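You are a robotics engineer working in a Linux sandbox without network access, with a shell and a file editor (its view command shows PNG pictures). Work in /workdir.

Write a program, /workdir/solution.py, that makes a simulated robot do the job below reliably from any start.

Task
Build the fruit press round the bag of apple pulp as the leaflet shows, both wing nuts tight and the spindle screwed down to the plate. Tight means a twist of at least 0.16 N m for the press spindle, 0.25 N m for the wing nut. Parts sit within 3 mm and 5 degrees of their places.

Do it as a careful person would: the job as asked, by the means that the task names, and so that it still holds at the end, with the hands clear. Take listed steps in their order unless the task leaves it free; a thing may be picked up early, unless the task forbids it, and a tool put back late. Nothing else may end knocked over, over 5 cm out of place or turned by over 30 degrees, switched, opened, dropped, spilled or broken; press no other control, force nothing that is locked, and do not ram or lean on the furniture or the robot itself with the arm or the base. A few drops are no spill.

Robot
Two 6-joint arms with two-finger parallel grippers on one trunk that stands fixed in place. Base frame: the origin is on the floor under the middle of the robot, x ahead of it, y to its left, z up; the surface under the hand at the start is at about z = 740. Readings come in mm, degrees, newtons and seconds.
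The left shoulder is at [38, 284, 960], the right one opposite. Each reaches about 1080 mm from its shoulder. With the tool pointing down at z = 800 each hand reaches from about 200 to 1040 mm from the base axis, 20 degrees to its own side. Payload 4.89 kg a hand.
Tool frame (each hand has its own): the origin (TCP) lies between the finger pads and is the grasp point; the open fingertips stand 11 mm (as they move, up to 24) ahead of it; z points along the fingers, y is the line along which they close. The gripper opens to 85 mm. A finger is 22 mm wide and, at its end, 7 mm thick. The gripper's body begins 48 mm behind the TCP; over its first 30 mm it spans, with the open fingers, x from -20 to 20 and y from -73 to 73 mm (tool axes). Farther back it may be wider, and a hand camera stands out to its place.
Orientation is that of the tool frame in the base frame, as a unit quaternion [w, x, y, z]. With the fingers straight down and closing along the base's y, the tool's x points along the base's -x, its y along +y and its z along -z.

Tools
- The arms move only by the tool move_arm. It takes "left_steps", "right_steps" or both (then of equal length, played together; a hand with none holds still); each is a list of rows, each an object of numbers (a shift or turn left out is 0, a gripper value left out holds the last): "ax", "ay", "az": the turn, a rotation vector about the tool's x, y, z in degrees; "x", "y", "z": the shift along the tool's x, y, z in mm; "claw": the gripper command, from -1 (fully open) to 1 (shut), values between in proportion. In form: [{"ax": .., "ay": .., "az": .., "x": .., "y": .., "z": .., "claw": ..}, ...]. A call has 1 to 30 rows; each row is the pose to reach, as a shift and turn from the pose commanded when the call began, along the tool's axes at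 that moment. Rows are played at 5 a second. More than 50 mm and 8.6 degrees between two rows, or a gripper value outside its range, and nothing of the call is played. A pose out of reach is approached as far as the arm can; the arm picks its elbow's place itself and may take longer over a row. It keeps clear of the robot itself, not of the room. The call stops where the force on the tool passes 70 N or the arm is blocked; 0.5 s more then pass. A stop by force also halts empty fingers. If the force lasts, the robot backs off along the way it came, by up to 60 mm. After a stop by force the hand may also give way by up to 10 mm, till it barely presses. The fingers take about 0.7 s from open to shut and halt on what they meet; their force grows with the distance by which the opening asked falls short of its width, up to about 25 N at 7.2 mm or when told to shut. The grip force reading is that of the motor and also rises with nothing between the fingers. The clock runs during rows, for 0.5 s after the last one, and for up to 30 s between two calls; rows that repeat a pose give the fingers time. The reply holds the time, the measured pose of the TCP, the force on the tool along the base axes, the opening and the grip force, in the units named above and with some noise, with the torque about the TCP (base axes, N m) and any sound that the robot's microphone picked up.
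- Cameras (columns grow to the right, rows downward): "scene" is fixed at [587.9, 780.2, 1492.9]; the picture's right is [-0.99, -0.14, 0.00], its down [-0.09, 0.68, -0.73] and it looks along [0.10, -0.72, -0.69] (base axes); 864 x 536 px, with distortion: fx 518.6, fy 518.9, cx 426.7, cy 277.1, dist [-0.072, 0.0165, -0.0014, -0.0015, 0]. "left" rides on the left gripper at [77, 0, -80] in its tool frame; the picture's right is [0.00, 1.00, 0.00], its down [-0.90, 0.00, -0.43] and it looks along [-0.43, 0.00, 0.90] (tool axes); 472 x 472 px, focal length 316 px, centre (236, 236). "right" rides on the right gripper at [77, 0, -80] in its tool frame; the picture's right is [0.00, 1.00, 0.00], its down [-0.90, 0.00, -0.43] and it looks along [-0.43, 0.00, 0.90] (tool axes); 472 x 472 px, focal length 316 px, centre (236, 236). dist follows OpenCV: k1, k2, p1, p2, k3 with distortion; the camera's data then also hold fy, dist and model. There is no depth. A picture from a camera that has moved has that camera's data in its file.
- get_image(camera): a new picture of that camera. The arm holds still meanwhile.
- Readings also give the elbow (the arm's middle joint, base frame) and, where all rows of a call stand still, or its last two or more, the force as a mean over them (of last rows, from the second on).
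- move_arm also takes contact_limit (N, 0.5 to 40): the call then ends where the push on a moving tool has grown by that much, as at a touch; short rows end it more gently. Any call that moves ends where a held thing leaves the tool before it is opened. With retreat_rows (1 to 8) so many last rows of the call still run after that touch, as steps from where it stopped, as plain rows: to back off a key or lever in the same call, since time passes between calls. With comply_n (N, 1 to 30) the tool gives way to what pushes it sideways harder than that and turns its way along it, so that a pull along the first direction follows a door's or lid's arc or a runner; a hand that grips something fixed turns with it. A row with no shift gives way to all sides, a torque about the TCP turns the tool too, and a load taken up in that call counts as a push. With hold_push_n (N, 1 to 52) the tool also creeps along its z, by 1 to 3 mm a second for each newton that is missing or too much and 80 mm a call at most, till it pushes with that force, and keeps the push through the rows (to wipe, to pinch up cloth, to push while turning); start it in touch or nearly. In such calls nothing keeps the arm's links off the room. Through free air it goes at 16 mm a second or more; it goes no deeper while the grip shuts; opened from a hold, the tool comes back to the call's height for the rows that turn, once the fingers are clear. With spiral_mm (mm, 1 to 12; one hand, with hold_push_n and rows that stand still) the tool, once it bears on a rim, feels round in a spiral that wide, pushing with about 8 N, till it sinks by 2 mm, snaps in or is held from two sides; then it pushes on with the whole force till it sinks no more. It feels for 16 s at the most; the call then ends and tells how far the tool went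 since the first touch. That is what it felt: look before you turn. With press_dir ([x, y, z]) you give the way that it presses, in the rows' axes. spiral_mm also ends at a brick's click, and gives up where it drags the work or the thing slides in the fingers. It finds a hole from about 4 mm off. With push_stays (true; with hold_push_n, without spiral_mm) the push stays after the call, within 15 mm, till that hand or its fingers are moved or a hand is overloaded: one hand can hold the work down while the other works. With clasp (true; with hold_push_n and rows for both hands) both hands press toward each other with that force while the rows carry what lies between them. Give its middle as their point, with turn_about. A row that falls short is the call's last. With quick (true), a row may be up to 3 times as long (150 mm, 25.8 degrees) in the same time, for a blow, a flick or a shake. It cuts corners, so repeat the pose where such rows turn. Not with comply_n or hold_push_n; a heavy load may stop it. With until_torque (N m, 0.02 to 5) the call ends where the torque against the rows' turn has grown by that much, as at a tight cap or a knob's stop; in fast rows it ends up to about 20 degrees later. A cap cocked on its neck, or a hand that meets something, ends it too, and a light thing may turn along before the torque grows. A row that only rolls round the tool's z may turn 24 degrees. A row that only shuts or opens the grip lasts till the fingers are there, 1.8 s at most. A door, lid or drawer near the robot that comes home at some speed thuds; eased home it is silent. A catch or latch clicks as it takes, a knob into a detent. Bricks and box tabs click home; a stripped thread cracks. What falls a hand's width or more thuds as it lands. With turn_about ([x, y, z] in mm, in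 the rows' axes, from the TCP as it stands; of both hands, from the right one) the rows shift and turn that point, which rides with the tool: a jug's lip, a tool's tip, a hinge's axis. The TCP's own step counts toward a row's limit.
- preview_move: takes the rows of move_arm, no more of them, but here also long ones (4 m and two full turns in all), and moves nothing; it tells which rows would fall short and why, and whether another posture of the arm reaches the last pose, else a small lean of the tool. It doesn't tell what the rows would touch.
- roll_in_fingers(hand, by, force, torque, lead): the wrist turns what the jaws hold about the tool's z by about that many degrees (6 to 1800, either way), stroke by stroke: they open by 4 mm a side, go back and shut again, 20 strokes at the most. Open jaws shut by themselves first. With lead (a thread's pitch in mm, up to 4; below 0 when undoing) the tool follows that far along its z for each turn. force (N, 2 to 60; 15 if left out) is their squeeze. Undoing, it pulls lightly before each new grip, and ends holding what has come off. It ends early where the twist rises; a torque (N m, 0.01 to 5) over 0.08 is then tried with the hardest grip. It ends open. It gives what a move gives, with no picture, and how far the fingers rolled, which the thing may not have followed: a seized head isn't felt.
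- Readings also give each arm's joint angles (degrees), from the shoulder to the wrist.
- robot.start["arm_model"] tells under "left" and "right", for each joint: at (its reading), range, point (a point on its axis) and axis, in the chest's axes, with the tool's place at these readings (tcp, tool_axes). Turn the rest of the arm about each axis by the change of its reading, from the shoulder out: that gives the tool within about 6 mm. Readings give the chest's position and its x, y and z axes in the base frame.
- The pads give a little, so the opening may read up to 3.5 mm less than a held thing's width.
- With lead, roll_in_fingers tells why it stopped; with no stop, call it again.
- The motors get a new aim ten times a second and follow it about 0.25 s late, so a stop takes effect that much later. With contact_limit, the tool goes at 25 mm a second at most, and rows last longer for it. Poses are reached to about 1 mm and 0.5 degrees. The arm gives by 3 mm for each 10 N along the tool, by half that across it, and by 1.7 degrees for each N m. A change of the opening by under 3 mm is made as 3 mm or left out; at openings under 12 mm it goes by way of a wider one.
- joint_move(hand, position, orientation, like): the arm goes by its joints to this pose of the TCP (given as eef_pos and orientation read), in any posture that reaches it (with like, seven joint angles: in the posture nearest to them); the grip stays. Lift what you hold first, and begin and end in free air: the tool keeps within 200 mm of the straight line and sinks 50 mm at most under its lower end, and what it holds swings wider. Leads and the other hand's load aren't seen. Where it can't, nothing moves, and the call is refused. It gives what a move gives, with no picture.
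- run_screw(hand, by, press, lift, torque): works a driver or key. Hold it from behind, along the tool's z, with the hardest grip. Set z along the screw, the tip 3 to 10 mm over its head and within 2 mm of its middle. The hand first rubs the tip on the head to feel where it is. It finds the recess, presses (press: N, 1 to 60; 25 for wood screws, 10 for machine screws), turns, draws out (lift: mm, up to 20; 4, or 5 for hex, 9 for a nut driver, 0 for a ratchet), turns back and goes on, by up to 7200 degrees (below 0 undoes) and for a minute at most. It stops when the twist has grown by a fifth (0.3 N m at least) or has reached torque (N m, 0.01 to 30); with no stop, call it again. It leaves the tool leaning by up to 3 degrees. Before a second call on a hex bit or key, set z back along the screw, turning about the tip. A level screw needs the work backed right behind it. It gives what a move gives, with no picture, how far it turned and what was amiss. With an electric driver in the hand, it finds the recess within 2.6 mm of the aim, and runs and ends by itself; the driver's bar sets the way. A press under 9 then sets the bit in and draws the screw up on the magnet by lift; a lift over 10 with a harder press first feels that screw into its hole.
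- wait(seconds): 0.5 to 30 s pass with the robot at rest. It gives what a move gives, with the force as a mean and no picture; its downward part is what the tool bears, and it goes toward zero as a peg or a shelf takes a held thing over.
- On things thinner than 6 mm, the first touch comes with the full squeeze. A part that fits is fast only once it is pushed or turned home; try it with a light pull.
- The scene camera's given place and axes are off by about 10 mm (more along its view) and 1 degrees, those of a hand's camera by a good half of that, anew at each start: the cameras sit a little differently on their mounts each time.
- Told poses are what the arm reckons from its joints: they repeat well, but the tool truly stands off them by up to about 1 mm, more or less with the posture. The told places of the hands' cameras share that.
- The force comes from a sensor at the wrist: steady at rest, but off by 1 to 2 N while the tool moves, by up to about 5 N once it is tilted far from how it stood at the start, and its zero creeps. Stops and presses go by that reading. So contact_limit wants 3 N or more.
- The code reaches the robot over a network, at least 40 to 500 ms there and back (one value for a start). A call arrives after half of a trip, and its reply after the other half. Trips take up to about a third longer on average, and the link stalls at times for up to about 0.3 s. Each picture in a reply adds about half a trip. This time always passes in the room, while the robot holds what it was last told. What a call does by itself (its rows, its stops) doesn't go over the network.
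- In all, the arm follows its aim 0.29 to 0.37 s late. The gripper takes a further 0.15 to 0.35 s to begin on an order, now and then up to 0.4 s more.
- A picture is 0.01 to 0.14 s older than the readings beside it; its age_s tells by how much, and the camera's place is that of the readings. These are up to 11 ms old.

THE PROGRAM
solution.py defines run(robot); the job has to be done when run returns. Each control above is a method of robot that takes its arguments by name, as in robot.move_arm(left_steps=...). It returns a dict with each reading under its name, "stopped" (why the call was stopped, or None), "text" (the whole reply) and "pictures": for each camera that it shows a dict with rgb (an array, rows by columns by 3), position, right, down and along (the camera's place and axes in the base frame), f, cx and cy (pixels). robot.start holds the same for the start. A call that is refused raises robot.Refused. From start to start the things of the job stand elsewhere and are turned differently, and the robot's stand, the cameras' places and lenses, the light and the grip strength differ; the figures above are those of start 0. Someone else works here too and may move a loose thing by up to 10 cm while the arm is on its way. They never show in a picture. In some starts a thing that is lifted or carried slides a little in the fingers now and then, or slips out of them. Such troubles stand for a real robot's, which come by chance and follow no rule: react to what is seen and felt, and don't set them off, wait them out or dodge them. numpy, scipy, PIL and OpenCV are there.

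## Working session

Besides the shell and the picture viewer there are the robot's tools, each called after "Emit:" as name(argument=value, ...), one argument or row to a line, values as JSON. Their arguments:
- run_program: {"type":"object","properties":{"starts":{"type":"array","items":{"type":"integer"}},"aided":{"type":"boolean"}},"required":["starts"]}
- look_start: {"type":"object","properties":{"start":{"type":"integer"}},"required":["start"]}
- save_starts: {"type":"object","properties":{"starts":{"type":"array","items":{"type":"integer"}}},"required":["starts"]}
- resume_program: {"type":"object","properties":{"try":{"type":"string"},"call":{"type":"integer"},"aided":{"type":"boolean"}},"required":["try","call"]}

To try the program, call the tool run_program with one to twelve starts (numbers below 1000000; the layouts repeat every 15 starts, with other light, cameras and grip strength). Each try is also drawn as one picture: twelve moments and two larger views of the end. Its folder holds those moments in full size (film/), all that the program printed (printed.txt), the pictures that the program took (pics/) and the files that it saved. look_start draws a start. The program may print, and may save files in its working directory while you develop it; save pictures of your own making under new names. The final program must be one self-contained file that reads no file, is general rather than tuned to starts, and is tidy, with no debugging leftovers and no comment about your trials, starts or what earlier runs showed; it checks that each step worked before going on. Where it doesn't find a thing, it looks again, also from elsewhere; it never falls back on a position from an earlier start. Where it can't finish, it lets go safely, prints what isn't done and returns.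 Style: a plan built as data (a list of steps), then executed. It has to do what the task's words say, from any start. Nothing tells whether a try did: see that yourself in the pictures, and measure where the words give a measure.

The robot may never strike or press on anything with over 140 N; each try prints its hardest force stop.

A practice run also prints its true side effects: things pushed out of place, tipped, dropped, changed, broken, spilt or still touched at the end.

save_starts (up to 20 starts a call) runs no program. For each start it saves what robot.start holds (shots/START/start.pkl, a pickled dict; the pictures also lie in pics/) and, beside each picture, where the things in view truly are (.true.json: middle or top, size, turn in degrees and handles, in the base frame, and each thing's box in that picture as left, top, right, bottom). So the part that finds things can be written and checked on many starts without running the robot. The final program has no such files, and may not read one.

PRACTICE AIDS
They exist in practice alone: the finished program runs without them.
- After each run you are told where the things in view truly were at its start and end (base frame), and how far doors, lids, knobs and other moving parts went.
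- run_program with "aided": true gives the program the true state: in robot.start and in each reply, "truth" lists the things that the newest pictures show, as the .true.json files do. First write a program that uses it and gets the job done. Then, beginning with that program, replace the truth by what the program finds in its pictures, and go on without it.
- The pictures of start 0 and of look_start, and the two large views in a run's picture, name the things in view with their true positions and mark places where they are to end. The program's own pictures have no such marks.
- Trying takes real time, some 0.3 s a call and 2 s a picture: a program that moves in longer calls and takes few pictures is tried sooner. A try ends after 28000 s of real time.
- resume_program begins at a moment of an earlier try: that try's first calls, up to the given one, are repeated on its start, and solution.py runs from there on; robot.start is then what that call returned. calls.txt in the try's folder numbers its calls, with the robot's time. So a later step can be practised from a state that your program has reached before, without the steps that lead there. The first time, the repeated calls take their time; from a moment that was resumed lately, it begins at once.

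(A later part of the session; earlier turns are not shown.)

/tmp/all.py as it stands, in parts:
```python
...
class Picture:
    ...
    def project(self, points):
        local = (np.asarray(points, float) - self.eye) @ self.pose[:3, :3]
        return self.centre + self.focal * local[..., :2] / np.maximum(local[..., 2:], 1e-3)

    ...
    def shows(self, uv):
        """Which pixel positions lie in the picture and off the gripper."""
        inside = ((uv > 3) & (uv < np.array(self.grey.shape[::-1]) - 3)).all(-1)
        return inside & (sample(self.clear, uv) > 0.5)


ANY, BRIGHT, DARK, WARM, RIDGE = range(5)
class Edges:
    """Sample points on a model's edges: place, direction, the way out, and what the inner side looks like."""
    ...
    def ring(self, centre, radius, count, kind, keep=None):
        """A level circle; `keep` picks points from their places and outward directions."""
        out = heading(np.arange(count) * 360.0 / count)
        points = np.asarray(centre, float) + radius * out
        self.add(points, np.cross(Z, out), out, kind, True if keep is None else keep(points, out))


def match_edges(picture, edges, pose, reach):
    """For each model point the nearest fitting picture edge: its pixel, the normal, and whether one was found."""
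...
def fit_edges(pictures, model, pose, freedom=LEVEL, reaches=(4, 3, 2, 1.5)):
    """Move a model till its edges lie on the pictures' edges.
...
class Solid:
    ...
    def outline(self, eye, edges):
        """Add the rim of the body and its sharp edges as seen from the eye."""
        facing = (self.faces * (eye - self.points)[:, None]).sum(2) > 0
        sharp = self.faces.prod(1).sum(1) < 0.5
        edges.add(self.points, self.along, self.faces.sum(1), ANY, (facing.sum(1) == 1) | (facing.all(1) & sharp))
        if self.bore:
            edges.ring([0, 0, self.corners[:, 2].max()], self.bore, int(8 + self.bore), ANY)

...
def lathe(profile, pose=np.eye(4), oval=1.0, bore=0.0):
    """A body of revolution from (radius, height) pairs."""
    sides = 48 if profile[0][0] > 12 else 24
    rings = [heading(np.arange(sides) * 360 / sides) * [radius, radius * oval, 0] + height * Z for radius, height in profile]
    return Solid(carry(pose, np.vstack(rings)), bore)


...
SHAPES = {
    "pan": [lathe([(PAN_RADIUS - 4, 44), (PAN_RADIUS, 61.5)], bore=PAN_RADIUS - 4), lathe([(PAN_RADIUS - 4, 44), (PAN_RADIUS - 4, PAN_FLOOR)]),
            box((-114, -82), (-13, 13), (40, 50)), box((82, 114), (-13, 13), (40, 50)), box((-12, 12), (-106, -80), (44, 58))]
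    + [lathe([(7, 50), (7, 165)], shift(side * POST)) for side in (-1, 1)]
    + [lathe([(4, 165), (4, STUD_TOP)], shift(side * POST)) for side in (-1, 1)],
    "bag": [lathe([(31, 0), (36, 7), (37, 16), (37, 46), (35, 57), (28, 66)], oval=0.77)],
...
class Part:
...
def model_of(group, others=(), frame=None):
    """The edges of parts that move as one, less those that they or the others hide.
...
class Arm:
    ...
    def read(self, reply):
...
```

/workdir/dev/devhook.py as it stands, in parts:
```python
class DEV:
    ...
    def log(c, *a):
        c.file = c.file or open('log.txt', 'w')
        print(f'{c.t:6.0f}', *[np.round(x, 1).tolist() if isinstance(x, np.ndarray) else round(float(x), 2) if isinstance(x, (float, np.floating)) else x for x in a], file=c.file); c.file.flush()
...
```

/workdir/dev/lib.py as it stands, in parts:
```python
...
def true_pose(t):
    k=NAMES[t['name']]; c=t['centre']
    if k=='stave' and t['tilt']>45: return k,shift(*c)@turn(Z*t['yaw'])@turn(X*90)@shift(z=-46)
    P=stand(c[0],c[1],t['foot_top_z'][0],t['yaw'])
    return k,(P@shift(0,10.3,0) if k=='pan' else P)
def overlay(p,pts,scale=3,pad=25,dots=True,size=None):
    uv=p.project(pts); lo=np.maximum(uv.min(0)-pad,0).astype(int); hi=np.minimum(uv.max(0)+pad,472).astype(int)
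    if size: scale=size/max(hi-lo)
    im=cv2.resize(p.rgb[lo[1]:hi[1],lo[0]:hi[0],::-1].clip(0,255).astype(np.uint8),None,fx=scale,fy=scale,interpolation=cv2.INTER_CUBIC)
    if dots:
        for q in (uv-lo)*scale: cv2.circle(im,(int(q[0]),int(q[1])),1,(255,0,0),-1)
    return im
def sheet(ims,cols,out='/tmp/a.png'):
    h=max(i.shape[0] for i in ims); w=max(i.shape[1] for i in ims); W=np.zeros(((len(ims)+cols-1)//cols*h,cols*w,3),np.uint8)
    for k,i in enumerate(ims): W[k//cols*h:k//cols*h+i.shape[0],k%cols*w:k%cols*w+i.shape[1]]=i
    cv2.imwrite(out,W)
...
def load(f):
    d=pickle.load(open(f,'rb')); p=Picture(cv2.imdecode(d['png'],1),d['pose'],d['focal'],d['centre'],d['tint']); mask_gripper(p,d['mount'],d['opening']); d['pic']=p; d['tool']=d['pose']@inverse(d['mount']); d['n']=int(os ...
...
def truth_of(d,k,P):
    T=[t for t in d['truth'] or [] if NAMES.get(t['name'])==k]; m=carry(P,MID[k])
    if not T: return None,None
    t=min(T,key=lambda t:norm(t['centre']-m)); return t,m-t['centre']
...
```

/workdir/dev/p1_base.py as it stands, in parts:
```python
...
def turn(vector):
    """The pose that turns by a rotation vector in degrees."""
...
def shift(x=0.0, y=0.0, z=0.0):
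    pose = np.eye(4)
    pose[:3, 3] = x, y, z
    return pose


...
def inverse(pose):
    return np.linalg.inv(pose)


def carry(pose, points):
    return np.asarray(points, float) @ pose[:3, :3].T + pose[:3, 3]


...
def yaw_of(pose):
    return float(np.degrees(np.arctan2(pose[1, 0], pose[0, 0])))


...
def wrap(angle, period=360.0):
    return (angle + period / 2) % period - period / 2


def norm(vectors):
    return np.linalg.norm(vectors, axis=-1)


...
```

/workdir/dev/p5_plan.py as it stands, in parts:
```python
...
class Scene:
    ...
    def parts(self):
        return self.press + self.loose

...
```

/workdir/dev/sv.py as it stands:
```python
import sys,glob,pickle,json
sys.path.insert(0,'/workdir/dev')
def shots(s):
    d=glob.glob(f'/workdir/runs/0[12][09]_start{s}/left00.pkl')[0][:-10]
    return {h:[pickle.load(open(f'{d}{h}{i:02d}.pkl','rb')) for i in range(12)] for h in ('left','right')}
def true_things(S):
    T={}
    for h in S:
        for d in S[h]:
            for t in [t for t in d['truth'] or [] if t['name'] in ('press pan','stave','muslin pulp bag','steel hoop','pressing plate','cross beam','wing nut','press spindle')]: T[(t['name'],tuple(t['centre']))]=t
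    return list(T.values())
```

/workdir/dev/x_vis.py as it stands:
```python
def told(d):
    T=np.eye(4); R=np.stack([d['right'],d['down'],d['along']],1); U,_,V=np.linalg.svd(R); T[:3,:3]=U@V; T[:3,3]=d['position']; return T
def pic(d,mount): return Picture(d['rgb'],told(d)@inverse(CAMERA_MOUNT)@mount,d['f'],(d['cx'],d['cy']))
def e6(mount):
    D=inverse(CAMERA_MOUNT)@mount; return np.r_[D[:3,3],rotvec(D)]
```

```bash
cd /workdir; cat dev/lib.py
```

```text
import sys,os,pickle,glob,time
sys.path.insert(0,'/workdir/dev')
_src=''.join(open(f).read() for f in sorted(glob.glob('/workdir/dev/p[0-9]_*.py')))
open('/tmp/all.py','w').write(_src)
exec(compile(_src,'/tmp/all.py','exec'))
exec(open('/workdir/dev/x_vis.py').read())
from sv import shots,true_things
NAMES={'press pan':'pan','stave':'stave','muslin pulp bag':'bag','steel hoop':'hoop','pressing plate':'plate','cross beam':'beam','wing nut':'nut','press spindle':'spindle'}
def true_pose(t):
    k=NAMES[t['name']]; c=t['centre']
    if k=='stave' and t['tilt']>45: return k,shift(*c)@turn(Z*t['yaw'])@turn(X*90)@shift(z=-46)
    P=stand(c[0],c[1],t['foot_top_z'][0],t['yaw'])
    return k,(P@shift(0,10.3,0) if k=='pan' else P)
def overlay(p,pts,scale=3,pad=25,dots=True,size=None):
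    uv=p.project(pts); lo=np.maximum(uv.min(0)-pad,0).astype(int); hi=np.minimum(uv.max(0)+pad,472).astype(int)
    if size: scale=size/max(hi-lo)
    im=cv2.resize(p.rgb[lo[1]:hi[1],lo[0]:hi[0],::-1].clip(0,255).astype(np.uint8),None,fx=scale,fy=scale,interpolation=cv2.INTER_CUBIC)
    if dots:
        for q in (uv-lo)*scale: cv2.circle(im,(int(q[0]),int(q[1])),1,(255,0,0),-1)
    return im
def sheet(ims,cols,out='/tmp/a.png'):
    h=max(i.shape[0] for i in ims); w=max(i.shape[1] for i in ims); W=np.zeros(((len(ims)+cols-1)//cols*h,cols*w,3),np.uint8)
    for k,i in enumerate(ims): W[k//cols*h:k//cols*h+i.shape[0],k%cols*w:k%cols*w+i.shape[1]]=i
    cv2.imwrite(out,W)
np.set_printoptions(precision=2,suppress=True,linewidth=170)
def survey_pics(s,idx=None):
    MM=pickle.load(open('/workdir/dev/mounts.pkl','rb')); S=shots(s); out=[]
    for h in HANDS:
        P=[pic(d,MM[s,h]) for i,d in enumerate(S[h]) if idx is None or i in idx[h]]; t=table_tint(P)
        for p in P: p.tint=t; mask_gripper(p,MM[s,h],85)
        out+=P
    return out,[true_pose(t) for t in true_things(S)]
def mid(k,P): return carry(P,[0,0,46 if k=='stave' else 0])
def load(f):
    d=pickle.load(open(f,'rb')); p=Picture(cv2.imdecode(d['png'],1),d['pose'],d['focal'],d['centre'],d['tint']); mask_gripper(p,d['mount'],d['opening']); d['pic']=p; d['tool']=d['pose']@inverse(d['mount']); d['n']=int(os.path.basename(f)[:3]); return d
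MID={'pan': [0, -10.3, 94], 'stave': [0, 0, 46], 'bag': [0, 0, 33], 'hoop': [0, 0, 8], 'plate': [0, 0, 21.5], 'beam': [0, 0, 11], 'nut': [0, 0, 10], 'spindle': [0, 0, 48.5]}
def truth_of(d,k,P):
    T=[t for t in d['truth'] or [] if NAMES.get(t['name'])==k]; m=carry(P,MID[k])
    if not T: return None,None
    t=min(T,key=lambda t:norm(t['centre']-m)); return t,m-t['centre']
def scene_of(f):
    d=pickle.load(open(f,'rb')); s=Scene(); s.pan=Part('pan',d['pan']); s.seated={SEATS[k]:Part(SEATS[k].kind,p) for k,p in d['seated'].items()}; s.loose=[Part(*p) for p in d['loose']]; s.clutter=d['clutter'].astype(np.float32); s.table=d['table']; return s,d
```

```bash
cd /workdir; f(){ sed 's/  */ /g; s/, /,/g; s/[][]//g; s/-0\.0\b/0/g; s/\b0\.0\b/0/g' | cut -c1-${1:-170}; }; for s in 19 16 22 27 9 23 5; do echo == $s; grep -B4 -A2 "TROUBLE" runs/024_start$s/log.txt | grep -v "pull \|STEP\|^--" | awk '/TROUBLE/{n++} n<2 || (n<3 && /TROUBLE/)' | f 230 | head -9; done
```

```text
== 19
 78 SURVEY missing  cpu 32.75 pan(893,65,801) hoo(935,465,747) pla(974,-225,752) bag(822,-162,779) bea(737,-400,748) spi(869,-374,813) sta(653,245,744) sta(784,534,785) sta(931,249,785) sta(645,148,787) sta(764,-48,787) sta(707,45
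 78 LEG nut right tilt 0 w 39 768.3,83.9,740.0 -> 690.0,-125.0,740.0
 119 #25 part nut share 0.00 d 0,0,0 a 0,0,0 ERR -81.7,7.9,0 y2 tilt 0/0
 119 TROUBLE the nut is not where it should be | look_at < take < carry_out < bring_pan
 198 SURVEY missing 'nut' cpu 62.37 pan(893,65,801) hoo(935,465,747) pla(974,-224,752) bag(822,-162,779) bea(737,-400,748) spi(869,-373,813) sta(653,245,744) sta(931,249,785) sta(763,-48,786) sta(645,148,787) sta(783,534,786) sta(
 295 SURVEY missing 'nut' cpu 90.39 pan(894,65,801) hoo(935,465,747) pla(974,-224,752) bag(822,-161,779) bea(737,-399,748) spi(869,-374,813) sta(653,245,744) sta(931,249,785) sta(645,149,785) sta(764,-48,788) sta(763,322,794) sta(
 1151 tighten 115.13 M 0.57 w 16.0 F 0.6,-0.7,2.8
 1158 #157 part nut share 0.56 d -1.3,0.6,0.5 a 0,0,40.4 ERR 0.1,1.4,-1.7 y11 tilt 0/0
 1158 tight at -6.88
== 16
 891 tighten -33.61 M 0.55 w 16.0 F 0.3,0.3,3.0
 899 #87 part nut share 0.75 d 0,-0.1,0.2 a 0,0,28.0 ERR 0.7,-0.4,-0.5 y0 tilt 0/0
 899 tight at -7.33
 899 TROUBLE no nut is to be had | next_leg < fit
 980 SURVEY missing  cpu 71.11 pan(775,63,801) spi(984,-351,813) nut(730,-391,749)
 1253 LEG spindle right tilt 60 w 12 983.5,-350.6,746.0 -> the spindle in the beam
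 1262 #119 part spindle share 0.49 d 6.4,-2.0,-0.1 a 0,0,-0.5 ERR 4.9,-1.5,0.4 y-0 tilt 0.1/0
 1263 #120 part spindle share 0.39 d -0.7,0.4,0.1 a 0,0.1,-2.5 ERR 4.1,-1.1,0.5 y-3 tilt 0.1/0
 1263 TROUBLE the spindle is not where it should be | look_at < take < carry_out < fit
== 22
 664 LEG nut left tilt 0 w 16.5 747.4,-67.4,740.0 -> wing nut 1 on its post
 671 #82 part nut share 0.81 d -0.7,-0.2,-0.1 a 0,0,0.9 ERR -1.2,-0.6,-0.1 y-1 tilt 0/0
 677 gripped 0 of 16.5 at 0,0,-0.3 F 0.8,-0.1,1.2
 681 TROUBLE the fingers did not get their hold | close_on < take < carry_out < fit
 761 SURVEY missing  cpu 96.93 pan(812,114,801) spi(870,-341,813) nut(713,-129,749) nut(952,-146,749)
== 27
 564 #65 part hoop share 0.70 d 0.7,-0.5,-0.1 a 0.1,0,1.0 ERR -0.3,0.2,-0.1 tilt 0.1/0
 571 gripped 21.6 of 20 at -0.1,0.6,0.4 F 0.9,-0.3,-0.2
 576 TEXT heard: thud
 576 TEXT stopped in row 17 (left hand): the held thing left the tool; the commanded pose is now the measured one
 576 TROUBLE the hoop has left the fingers | send < play < move < travel < insert < carry_out < fit
 668 SURVEY missing  cpu 77.2 pan(811,118,801) hoo(937,410,747) pla(764,-235,752) bea(645,-231,748) spi(901,-210,813) nut(740,-91,749) nut(1029,-165,749)
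 1144 lowered -0.4,0.2,-0.3 True F -0.6,0.7,1.1
 1148 LEG nut left tilt 0 w 16.5 704.5,-49.7,740.0 -> wing nut 2 on its post
 1163 #112 part nut share 0.88 d -0.5,-0.3,0 a 0,0,-0.2 ERR -0.9,0,0 y-0 tilt 0/0
== 9
 946 #88 hand nut share 0.78 d 0.4,-0.1,0 a 0,0,0.7 ERR -0.6,-0.7,0.2 y-1 tilt 0.3/1
 950 lowered 0.7,0.8,-0.1 True F -0.3,-0.2,0.4
 954 LEG nut left tilt 0 w 16.5 690.5,145.7,740.0 -> wing nut 2 on its post
 966 #89 part nut share 0.00 d 0,0,0 a 0,0,0 ERR 28.5,66.7,0 y2 tilt 0/0
 966 TROUBLE the nut is not where it should be | look_at < take < carry_out < fit
 1055 SURVEY missing  cpu 75.21 pan(809,254,801) spi(951,-102,813) nut(662,79,749)
== 23
 173 #27 press pan share 0.76 d -1.0,-0.4,-0.2 a 0,0,-0.1 ERR -1.2,0.1,-0.2 y-0 tilt 0/0
 180 gripped 15.6 of 16 at 0.3,0.7,0.4 F 0.8,-1.4,0.6
 186 pulled 14.6,1.7,-0.2 0.82 20.3
 190 #28 press pan share 0.24 d 1.0,-0.1,0.3 a 0,0,0.6 ERR -13.4,-8.9,0 y-12 tilt 0/0
 190 TROUBLE the press is not where it was | look_at_press < bring_pan
 292 SURVEY missing  cpu 69.96 pan(752,-6,801) hoo(942,295,747) pla(942,-225,752) bag(787,-317,778) bea(660,-379,748) spi(912,-426,813) sta(859,157,786) sta(645,198,786) sta(720,-214,786) sta(812,-223,786) sta(737,432,786) sta(710
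 1725 TROUBLE the spindle does not go into its seat | insert < carry_out < fit
== 5
 412 LEG stave left tilt 0 w 10 905.9,353.5,738.9 -> stave 7 in its socket
 417 #58 part stave share 0.90 d 0.3,0.1,-0.3 a 0.1,0,1.4 ERR 0.2,0.6,-1.4 y-0 tilt 0.1/0
 422 gripped 10.1 of 10 at -0.1,-0.2,-0.3 F -0.3,0.2,1.3
 425 TEXT stopped in row 6 (left hand): the held thing left the tool; the commanded pose is now the measured one
 425 TROUBLE the stave has left the fingers | send < play < move < travel < insert < carry_out < fit
 502 SURVEY missing  cpu 77.36 pan(781,61,801) hoo(947,254,747) pla(961,-177,752) bea(678,-299,748) spi(992,-283,813) sta(907,353,785) sta(646,485,786) nut(808,-294,749) nut(667,26,749)
 1286 accept? -0.4,0 -0.2 0 0
 1296 #124 press beam share 0.55 d 0.7,0.4,-0.3 a 0,0,0 ERR 0.4,1.4,0 y-0 tilt 0/0
 1296 #125 part spindle share 0.38 d 0.1,0.2,-1.5 a 0,0,-3.5 ERR 0.5,1.6,-2.1 y5 tilt 0/0
```

```bash
cd /workdir
cat > /tmp/v.py <<'E'
exec(open('/workdir/dev/lib.py').read())
ims=[]
for f in ['024_start21/looks/092_part','024_start21/looks/094_hand','024_start16/looks/119_part','024_start18/looks/094_hand','024_start27/looks/147_hand','024_start5/looks/125_part']:
    d=load('/workdir/runs/'+f+'.pkl'); p=d['pic']; parts=[Part(*q) for q in d['parts']]; g=parts[d['group'][0]]
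    P=d['change']@g.pose; g.pose=P
    e=model_of([g],parts if 'part' in f else ())(carry(inverse(P),p.eye)); pts=carry(P,e.points); pts=pts[p.shows(p.project(pts))]
    ims.append(overlay(p,pts,size=430,pad=35))
sheet(ims,3)
E
python /tmp/v.py
```

```text
(no output)
```

View /tmp/a.png

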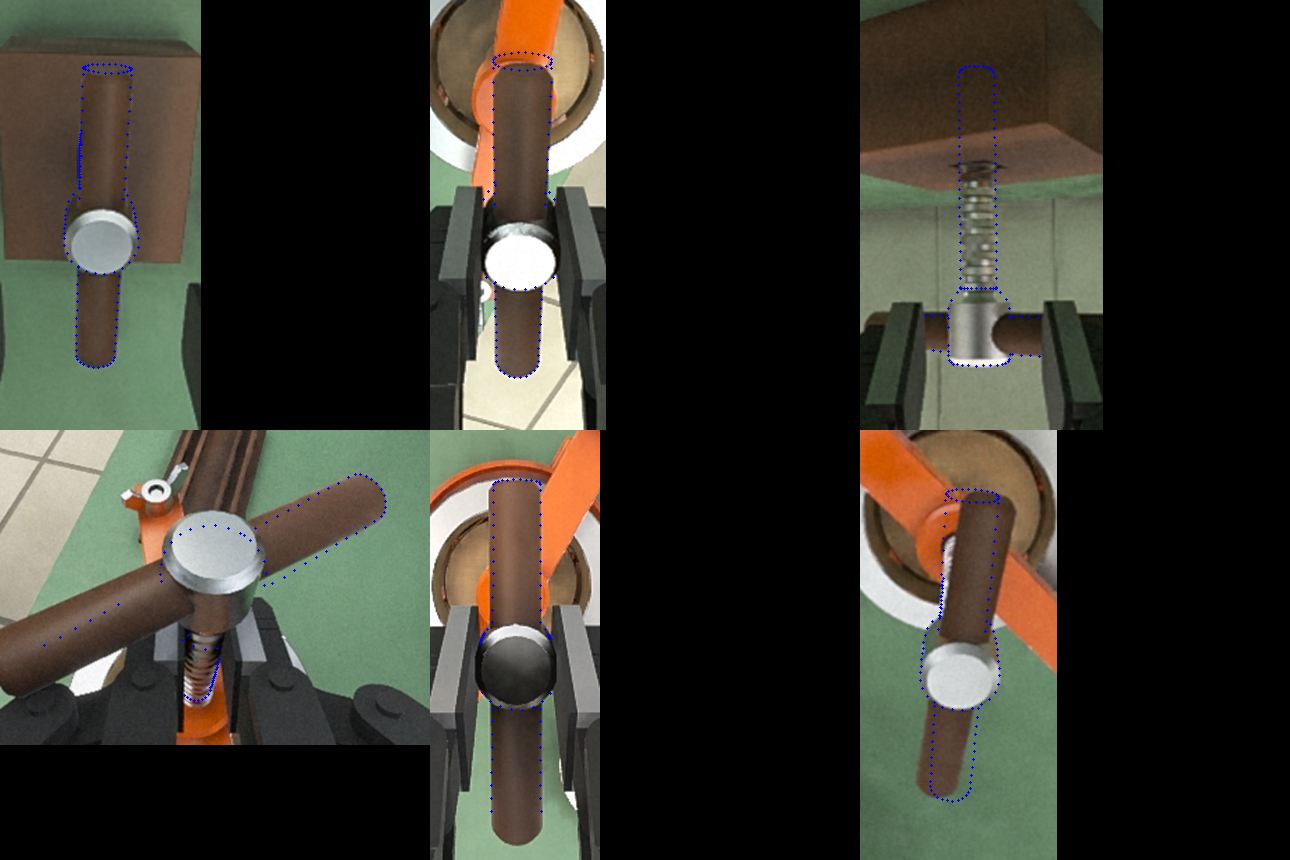

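```bash
cd /workdir; cat > dev/stats.py <<'E'
import sys,re,glob,collections,numpy as np
R=collections.defaultdict(list)
for f in sorted(glob.glob(f'/workdir/runs/{sys.argv[1]}_start*/log.txt')):
    for l in open(f):
        m=re.search(r'#(\d+) (\w+) (\w+) share ([\d.]+) d \[(.*?)\] a \[(.*?)\] ERR \[(.*?)\].* tilt ([\d.]+)/(\d+)',l)
        if m:
            v=lambda k:np.array([float(x) for x in m.group(k).split(',')])
            R[m.group(2),m.group(3)].append((f.split('/')[-2][4:],int(m.group(1)),float(m.group(4)),v(5),v(6),v(7),float(m.group(8)),int(m.group(9))))
if __name__=='__main__':
    for k,L in sorted(R.items()):
        s=np.array([r[2] for r in L]); e=np.array([r[5] for r in L]); xy=np.linalg.norm(e[:,:2],axis=1)
        print(k,len(L),'share min/10/50',np.percentile(s,[0,10,50]).round(2),'xy 50/90/max',np.percentile(xy,[50,90,100]).round(1),'z mean/sd',e[:,2].mean().round(1),e[:,2].std().round(1))
    if len(sys.argv)>2:
      for k,L in sorted(R.items()):
        for r in L:
            tt=min(r[7],180-r[7])
            if k[0]=='hand' and k[1]!='spindle' and (np.linalg.norm(r[3])>1.8 or (abs(r[4][1])>1.5) or 2<tt<60 or abs(r[5][2])>3): print(k[1],r[0],r[1],r[2],'d',r[3],'a',r[4],'E',r[5],r[6],tt)
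E
python dev/stats.py 024 1 | sed 's/  */ /g'
```

```text
('final', 'beam') 6 share min/10/50 [0.76 0.78 0.82] xy 50/90/max [1.1 1.7 1.7] z mean/sd -1.2 0.8
('final', 'hoop') 6 share min/10/50 [0.74 0.75 0.78] xy 50/90/max [0.8 1.3 1.4] z mean/sd -0.2 0.7
('final', 'nut') 12 share min/10/50 [0.54 0.54 0.65] xy 50/90/max [0.9 2. 2.1] z mean/sd -0.4 0.9
('final', 'plate') 6 share min/10/50 [0.56 0.6 0.66] xy 50/90/max [1.5 2. 2.2] z mean/sd -1.7 1.3
('final', 'spindle') 6 share min/10/50 [0.61 0.62 0.66] xy 50/90/max [1.3 1.7 1.7] z mean/sd -2.8 0.5
('hand', 'beam') 24 share min/10/50 [0.69 0.72 0.76] xy 50/90/max [0.8 1.6 2.2] z mean/sd -0.4 1.5
('hand', 'hoop') 24 share min/10/50 [0.59 0.77 0.82] xy 50/90/max [0.9 1.5 1.7] z mean/sd -0.4 0.7
('hand', 'nut') 55 share min/10/50 [0.52 0.69 0.77] xy 50/90/max [0.7 1.5 2.6] z mean/sd -0.1 0.7
('hand', 'plate') 24 share min/10/50 [0.55 0.62 0.72] xy 50/90/max [0.8 1.2 1.8] z mean/sd 0.7 0.6
('hand', 'spindle') 51 share min/10/50 [0.29 0.38 0.56] xy 50/90/max [2.6 5.2 6.8] z mean/sd -0.1 2.9
('hand', 'stave') 214 share min/10/50 [0.51 0.65 0.84] xy 50/90/max [1.2 2.3 4.8] z mean/sd -1.1 1.7
('part', 'bag') 23 share min/10/50 [0.54 0.58 0.72] xy 50/90/max [0.7 1.5 2.1] z mean/sd 1.0 0.7
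('part', 'beam') 25 share min/10/50 [0.74 0.78 0.9 ] xy 50/90/max [0.8 1.1 1.6] z mean/sd -0.2 0.6
('part', 'hoop') 25 share min/10/50 [0.58 0.61 0.74] xy 50/90/max [0.8 1.4 2. ] z mean/sd -0.5 0.5
('part', 'nut') 104 share min/10/50 [0. 0.6 0.82] xy 50/90/max [ 0.9 1.5 82.1] z mean/sd -0.7 0.8
('part', 'plate') 24 share min/10/50 [0.62 0.69 0.77] xy 50/90/max [1. 1.9 2.2] z mean/sd -0.2 0.6
('part', 'spindle') 38 share min/10/50 [0.38 0.47 0.57] xy 50/90/max [1.4 2.8 5.1] z mean/sd -1.3 1.3
('part', 'stave') 207 share min/10/50 [0.65 0.74 0.85] xy 50/90/max [1. 1.7 4.5] z mean/sd -0.7 0.6
('press', 'beam') 51 share min/10/50 [0.49 0.58 0.76] xy 50/90/max [0.6 1.6 2.1] z mean/sd -0.7 1.1
('press', 'pan') 375 share min/10/50 [0.24 0.59 0.73] xy 50/90/max [ 1.2 2. 16.1] z mean/sd -0.6 0.8
beam start0 73 0.76 d [-0.9 -0.3 1.8] a [0. 0. 0.3] E [ 0.4 -0.5 -1.5] 0.1 0
beam start18 74 0.91 d [-1.2 0. 1.5] a [ 0. 1.1 -0. ] E [ 0.3 0.3 -0.4] 1.0 0
beam start2 79 0.86 d [-0.3 0. 1.6] a [ 0.1 1.1 -0.2] E [-0.2 1. -3.4] 1.2 0
beam start2 80 0.86 d [-0. 0. -0.] a [ 0. 0. -0.] E [-0.3 0.9 -3.2] 0.1 1
beam start22 79 0.83 d [-1.8 -0.1 2. ] a [-0.1 1. 0.2] E [-0.4 -0.3 -3.4] 0.8 0
beam start22 80 0.83 d [0.1 0. 0.1] a [ 0. 0. -0.] E [-0.5 0. -3.1] 0.2 1
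hoop start0 64 0.87 d [-0.6 0.3 4.7] a [-4. 0.2 -0. ] E [-0.4 -0.2 -0.3] 4.2 5
hoop start18 64 0.59 d [0.4 0.4 4.3] a [-4.7 0. 0.3] E [-0. 0.7 1.6] 4.7 5
hoop start18 65 0.75 d [-0.6 0.1 2.1] a [-0.9 -0.5 0.1] E [-0. 0.2 -0.3] 1.1 1
hoop start19 139 0.82 d [-0.5 0.7 3.7] a [-3.1 -0. -0.2] E [ 0.6 0.8 -1. ] 3.1 3
hoop start2 70 0.92 d [-0.3 -0.4 1.9] a [ 1.5 -0.5 0.3] E [-1.5 -0.4 -1.7] 1.5 2
hoop start22 70 0.78 d [-0.5 0.5 2. ] a [-1.3 -0.4 -0.7] E [-1.4 -0.9 -1.1] 1.3 1
nut start27 104 0.87 d [-0.7 0.2 2. ] a [ 0. 0. -0.4] E [ 0.2 -0.5 -1.4] 0.3 0
nut start27 138 0.59 d [ 0.3 0.1 -0.1] a [-0.1 -0. -0.5] E [ 0.1 0.4 -0.4] 0.1 4
nut start5 105 0.72 d [-1. 0.1 1.5] a [0.4 0. 0.8] E [ 2.3 1.2 -1.7] 0.3 0
nut start5 107 0.81 d [-0. -0. 2.1] a [ 0. -0.6 0.5] E [ 0. 0.4 -1.3] 0.3 1
plate start13 76 0.8 d [0.1 0. 5.5] a [ 0. 0. -0.1] E [0.3 0.2 0.5] 0.5 1
plate start2 74 0.78 d [ 0.5 0.1 -1.2] a [-0. -2. -0.1] E [0.5 0.9 0.4] 2.1 0
plate start22 74 0.81 d [-0.2 -0. 0.3] a [-0.2 1.8 -0.3] E [0.9 0.7 0. ] 1.7 0
plate start5 96 0.72 d [0.9 0.1 2.7] a [-0. -1.6 -0.2] E [-0.4 1.3 1.7] 1.8 0
plate start9 72 0.75 d [-0.4 -0.1 -0.7] a [ 0. -1.6 0.2] E [ 0.1 -0.8 -0. ] 1.2 0
stave start0 44 0.74 d [-3.7 0. -0. ] a [-0. -4.9 0.3] E [-0.8 -4.3 -0.8] 4.7 0
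stave start0 45 0.92 d [ 3.6 -0. 1.2] a [-0. 4.5 0.3] E [ 0. -0.3 -2.3] 4.6 5
stave start0 49 0.95 d [-1.2 0. 1.7] a [-0. -0. 0.1] E [ 1.1 -0.3 -1.8] 0.3 0
stave start0 56 0.85 d [-0.7 0. 2.9] a [-0. 0. 0.] E [ 1.4 1. -2.9] 0.1 0
stave start0 61 0.6 d [0.4 0. 2.4] a [-0. -0. 0.] E [ 0.5 -1.1 -2.6] 0.2 1
stave start13 52 0.88 d [-2.1 0. 6.7] a [-0. 0. 0.2] E [ 2.6 1.7 -6.2] 0.2 0
stave start13 53 0.89 d [-1.3 -0. -0. ] a [ 0. -0. -0.] E [ 3.8 1.9 -6.3] 0.2 0
stave start13 57 0.86 d [ 1.1 -0.2 0.1] a [-0. 2.6 -0.1] E [-0.3 -0.8 -0.3] 2.5 0
stave start13 58 0.82 d [ 0.4 -0.1 -0. ] a [-0. 0. -0.2] E [-0.7 -1.5 -0.5] 0.4 3
stave start13 62 0.74 d [ 1.1 -0.2 0.3] a [ 0.4 -0. -1.4] E [-0.5 1. 7.7] 0.2 0
stave start13 63 0.72 d [ 1.1 -0.2 0.3] a [ 0.3 -0. -1.1] E [-1.5 2.4 7.1] 0.3 1
stave start13 64 0.76 d [0.2 0. 0.1] a [-0.1 0. 0.3] E [-0.5 2.4 7.1] 0.1 1
stave start13 65 0.84 d [-3.2 0.2 6.9] a [-0.2 -0. 0.6] E [0.1 1.2 0.2] 0.0 1
stave start13 68 0.89 d [-0.6 0. 4. ] a [ 0.2 -0. 0.6] E [ 2.6 -0.2 -5.5] 0.4 0
stave start13 69 0.82 d [ 0.3 0.1 -0.1] a [0.1 0. 0.4] E [ 2.7 0.4 -4.2] 0.2 0
stave start16 40 0.81 d [-1.6 0.1 0.6] a [-0. -3.5 0.6] E [ 2.7 -1.8 -1.1] 3.3 0
stave start16 41 0.94 d [ 1.6 -0. -0. ] a [ 0. 3. -0.2] E [ 0.9 -0.8 -0.9] 3.0 4
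stave start16 48 0.77 d [-1.5 0. 1.3] a [-0. -1. 0.4] E [ 1.7 0.5 -2.1] 0.9 0
stave start16 61 0.78 d [ 0.3 -0. 0.4] a [-0.1 0. 0.1] E [ 0.6 -1.1 -3.3] 0.0 0
stave start18 53 0.66 d [ 0.7 -0.2 -0. ] a [-0. 1.9 -0.4] E [-0.2 1.8 -0.6] 2.2 0
stave start18 60 0.79 d [-0. -0.3 2.8] a [ 0.1 -0. -0.3] E [-1. 1.5 -3.4] 0.4 1
stave start18 61 0.56 d [0. 0. 0.] a [-0.1 0. 0.4] E [-1.2 1.2 -3.8] 0.4 0
stave start19 117 0.92 d [-0.7 -0. 1.8] a [ 0. -0. -0.1] E [ 0.9 0.9 -3.3] 0.3 0
stave start19 129 0.91 d [-0.6 0.1 3.7] a [-0. 0. 0.3] E [ 0.9 -0.8 -4.6] 0.1 0
stave start19 130 0.91 d [-0.2 -0. -0. ] a [ 0. -0. -0.1] E [ 0.5 -1.4 -4.7] 0.1 0
stave start2 34 0.92 d [-1.2 0. 3.2] a [ 0. -0. -0.1] E [-0.5 -2.7 -3.2] 0.4 0
stave start2 45 0.89 d [-2.3 0. 3.8] a [ 0. -0. 0.2] E [ 0.6 0. -3.3] 0.3 0
stave start2 46 0.94 d [-0. -0. 0.] a [-0. 0. -0.3] E [ 0.3 0.2 -3.4] 0.3 0
stave start21 38 0.71 d [-1.2 0.1 2.5] a [-0. -0. 0.4] E [ 0.5 -1.6 -1.8] 0.1 0
stave start21 42 0.76 d [-3.1 0. 2.6] a [0. 0. 0.2] E [ 1.6 -1.4 -2.8] 0.0 0
stave start22 40 0.87 d [-1. 0.1 1.8] a [0. 0. 0.7] E [-0.9 0.1 -2.4] 0.1 0
stave start22 44 0.88 d [-1. 0. 1.8] a [-0. -0. 0.2] E [-0.4 -1.3 -2.3] 0.2 0
stave start22 66 0.86 d [-1.9 0.1 0. ] a [0. 0. 0.4] E [ 0.9 -1. -0.5] 0.2 0
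stave start22 67 0.67 d [-0.1 -0.1 2.5] a [ 0. -0.1 -0.3] E [ 1.2 -0.7 -2.8] 0.3 1
stave start23 75 0.94 d [-1.3 0. 0.2] a [-0. -1.8 0. ] E [ 2.1 2.7 -1.9] 1.8 0
stave start27 49 0.67 d [-1.3 0. 1.7] a [ 0. -0. 0.2] E [ 1. -1.4 -2.4] 0.2 0
stave start27 53 0.81 d [-1.4 -0.1 -0.3] a [ 0. -3.3 -0.4] E [ 1.8 0.4 -0.6] 3.3 0
stave start27 54 0.84 d [-0.1 0.1 -0. ] a [-0. 0. 0.5] E [ 2.1 -0.1 -0.2] 0.1 3
stave start27 55 0.77 d [ 1.9 -0. 1.4] a [ 0. 2.9 -0.2] E [ 0.7 -0.6 -1.4] 3.1 4
stave start27 58 1.0 d [-1.4 -0. 2.3] a [ 0. 0. -0.] E [ 0.3 0.8 -2. ] 0.3 0
stave start5 55 0.78 d [-1.9 0.1 8.8] a [0. 0. 0.5] E [ 1.9 3.8 -10.8] 0.1 0
stave start5 56 0.91 d [ 0.3 -0. -2.6] a [ 0. -0.3 -0.1] E [ 0.9 3.2 -7.9] 0.3 0
stave start9 59 0.94 d [-0.8 -0. 2.5] a [0. 0. 0.] E [ 0.7 -0.2 -1.6] 0.3 0
```

```bash
cd /workdir; cat > /tmp/v.py <<'E'
exec(open('/workdir/dev/lib.py').read())
ims=[]
for f,box_ in [('024_start18/looks/094_hand',(90,120,472,472)),('024_start9/looks/121_part',(110,200,370,440)),('024_start22/looks/123_part',(110,130,370,400))]:
    d=load('/workdir/runs/'+f+'.pkl'); p=d['pic']; x0,y0,x1,y1=box_; s=520/(y1-y0)
    ims.append(cv2.resize(np.uint8(p.rgb[y0:y1,x0:x1,::-1]),None,fx=s,fy=s,interpolation=cv2.INTER_CUBIC))
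sheet(ims,3)
E
python /tmp/v.py
```

```text
(no output)
```

View /tmp/a.png

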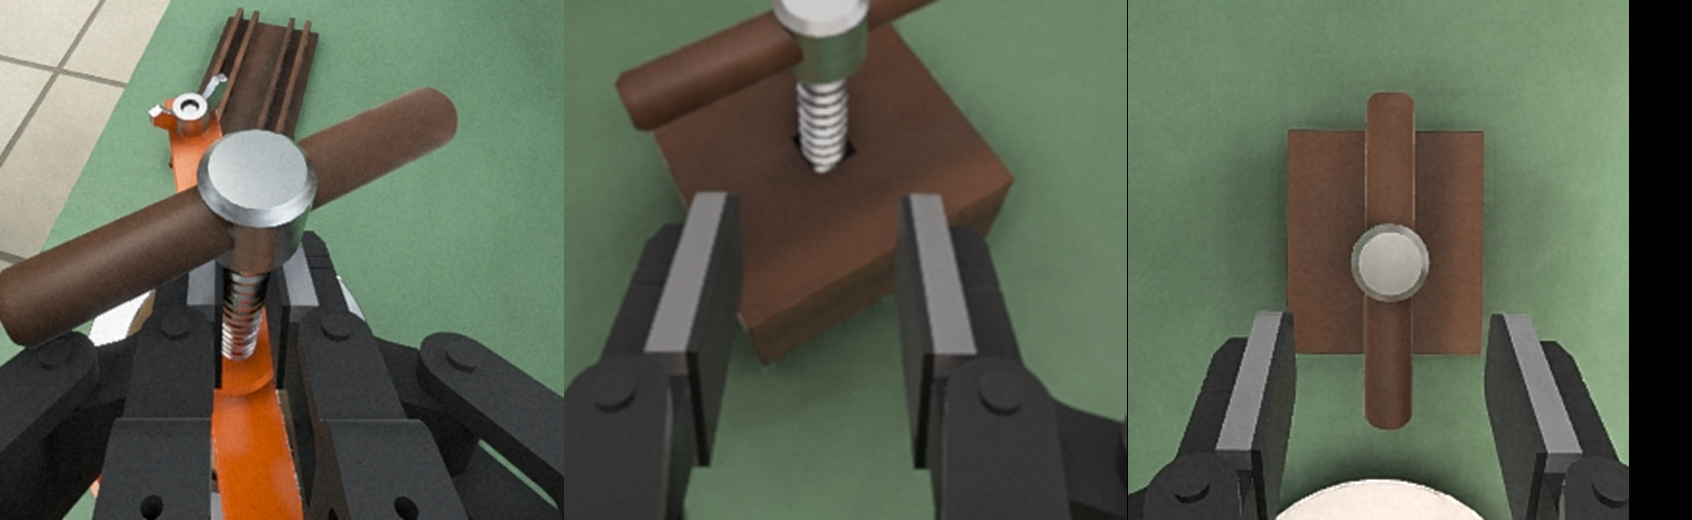

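```bash
cd /workdir; cat > /tmp/sp.py <<'E'
exec(open('/workdir/dev/lib.py').read())
D=[]
for f in sorted(glob.glob('/workdir/runs/024_start*/looks/*_part.pkl'))+sorted(glob.glob('/workdir/runs/024_start*/looks/*_final.pkl')):
    d=pickle.load(open(f,'rb'))
    if d['parts'][d['group'][0]][0]!='spindle': continue
    d=load(f); P=d['change']@d['parts'][d['group'][0]][1]; t,e=truth_of(d,'spindle',P)
    if t is None or t['tilt']>1: continue
    T=true_pose(t)[1]; T=T@turn(Z*180*(abs(wrap(yaw_of(T)-yaw_of(P)))>90)); D.append((d['pic'],T,f))
print(len(D))
def make(v):
    r1,ch,rh,zb,hl,hr,hz,fi,zt=v
    S=[lathe([(6,0),(6,zb)]),lathe([(rh,zb),(rh,zt-ch),(r1,zt)]),lathe([(hr-fi,-hl),(hr-0.3*fi,-hl+0.3*fi),(hr,-hl+fi),(hr,hl-fi),(hr-0.3*fi,hl-0.3*fi),(hr-fi,hl)],shift(z=hz)@turn(Y*90))]
    def marks(kind,eye):
        e=Edges()
        for s in S[1:]: s.outline(eye,e)
        e.ring([0,0,zt],r1,24,ANY); e.ring([0,0,zt-ch],rh,24,ANY)
        return e
    return S,marks
def score(v,show=False):
    global marks_of
    SHAPES['spindle'],marks_of=make(v); out=[]
    for p,T,f in D:
        g=Part('spindle',T); fr=T@shift(z=88)
        P,s=fit_edges([p],model_of([g],(),fr),fr,(2,2,1,0,0,3),(5,3,2,1.5)); e=model_of([g],(),fr)(carry(inverse(P),p.eye))
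        uv,n,hit,seen=match_edges(p,e,P,2); r=((p.project(carry(P,e.points))-uv)*n).sum(1)
        out.append((s,np.mean(np.where(hit,np.exp(-(r/0.7)**2),0)[seen]),*(P[:3,3]-fr[:3,3])))
    o=np.array(out)
    if show: print(o.mean(0),o.std(0),o[:,0].min())
    return o[:,1].mean()
v=np.array([8.2,1.8,10,76,44,6,88,1.5,97.]); best=score(v,True)
for st in (0.6,0.3,0.15):
  for k in range(8):
    for sg in (1,-1):
        while True:
            w=v.copy(); w[k]+=sg*st*(2 if k in(3,) else 1); s=score(w)
            if s>best+0.001: v,best=w,s
            else: break
  print(v,best)
score(v,True)
E
time OMP_NUM_THREADS=1 python /tmp/sp.py
```

```text
44
[ 0.72  0.57  0.18  0.18 -0.36] [0.08 0.07 0.43 0.76 0.55] 0.5411764705882353
[ 8.2  2.4 10.  78.4 44.   6.  87.4  2.1 97. ] 0.6492753387242266
[ 7.9  2.4 10.  78.4 43.7  6.3 87.4  2.4 97. ] 0.7394219833473918
[ 8.05  2.25  9.85 78.1  43.7   6.3  87.4   2.4  97.  ] 0.7554994139690133
[ 0.88  0.76 -0.13  0.06  0.61] [0.05 0.06 0.48 0.71 0.69] 0.7302631578947368
real	1m7.343s
user	1m4.261s
sys	0m0.293s
```

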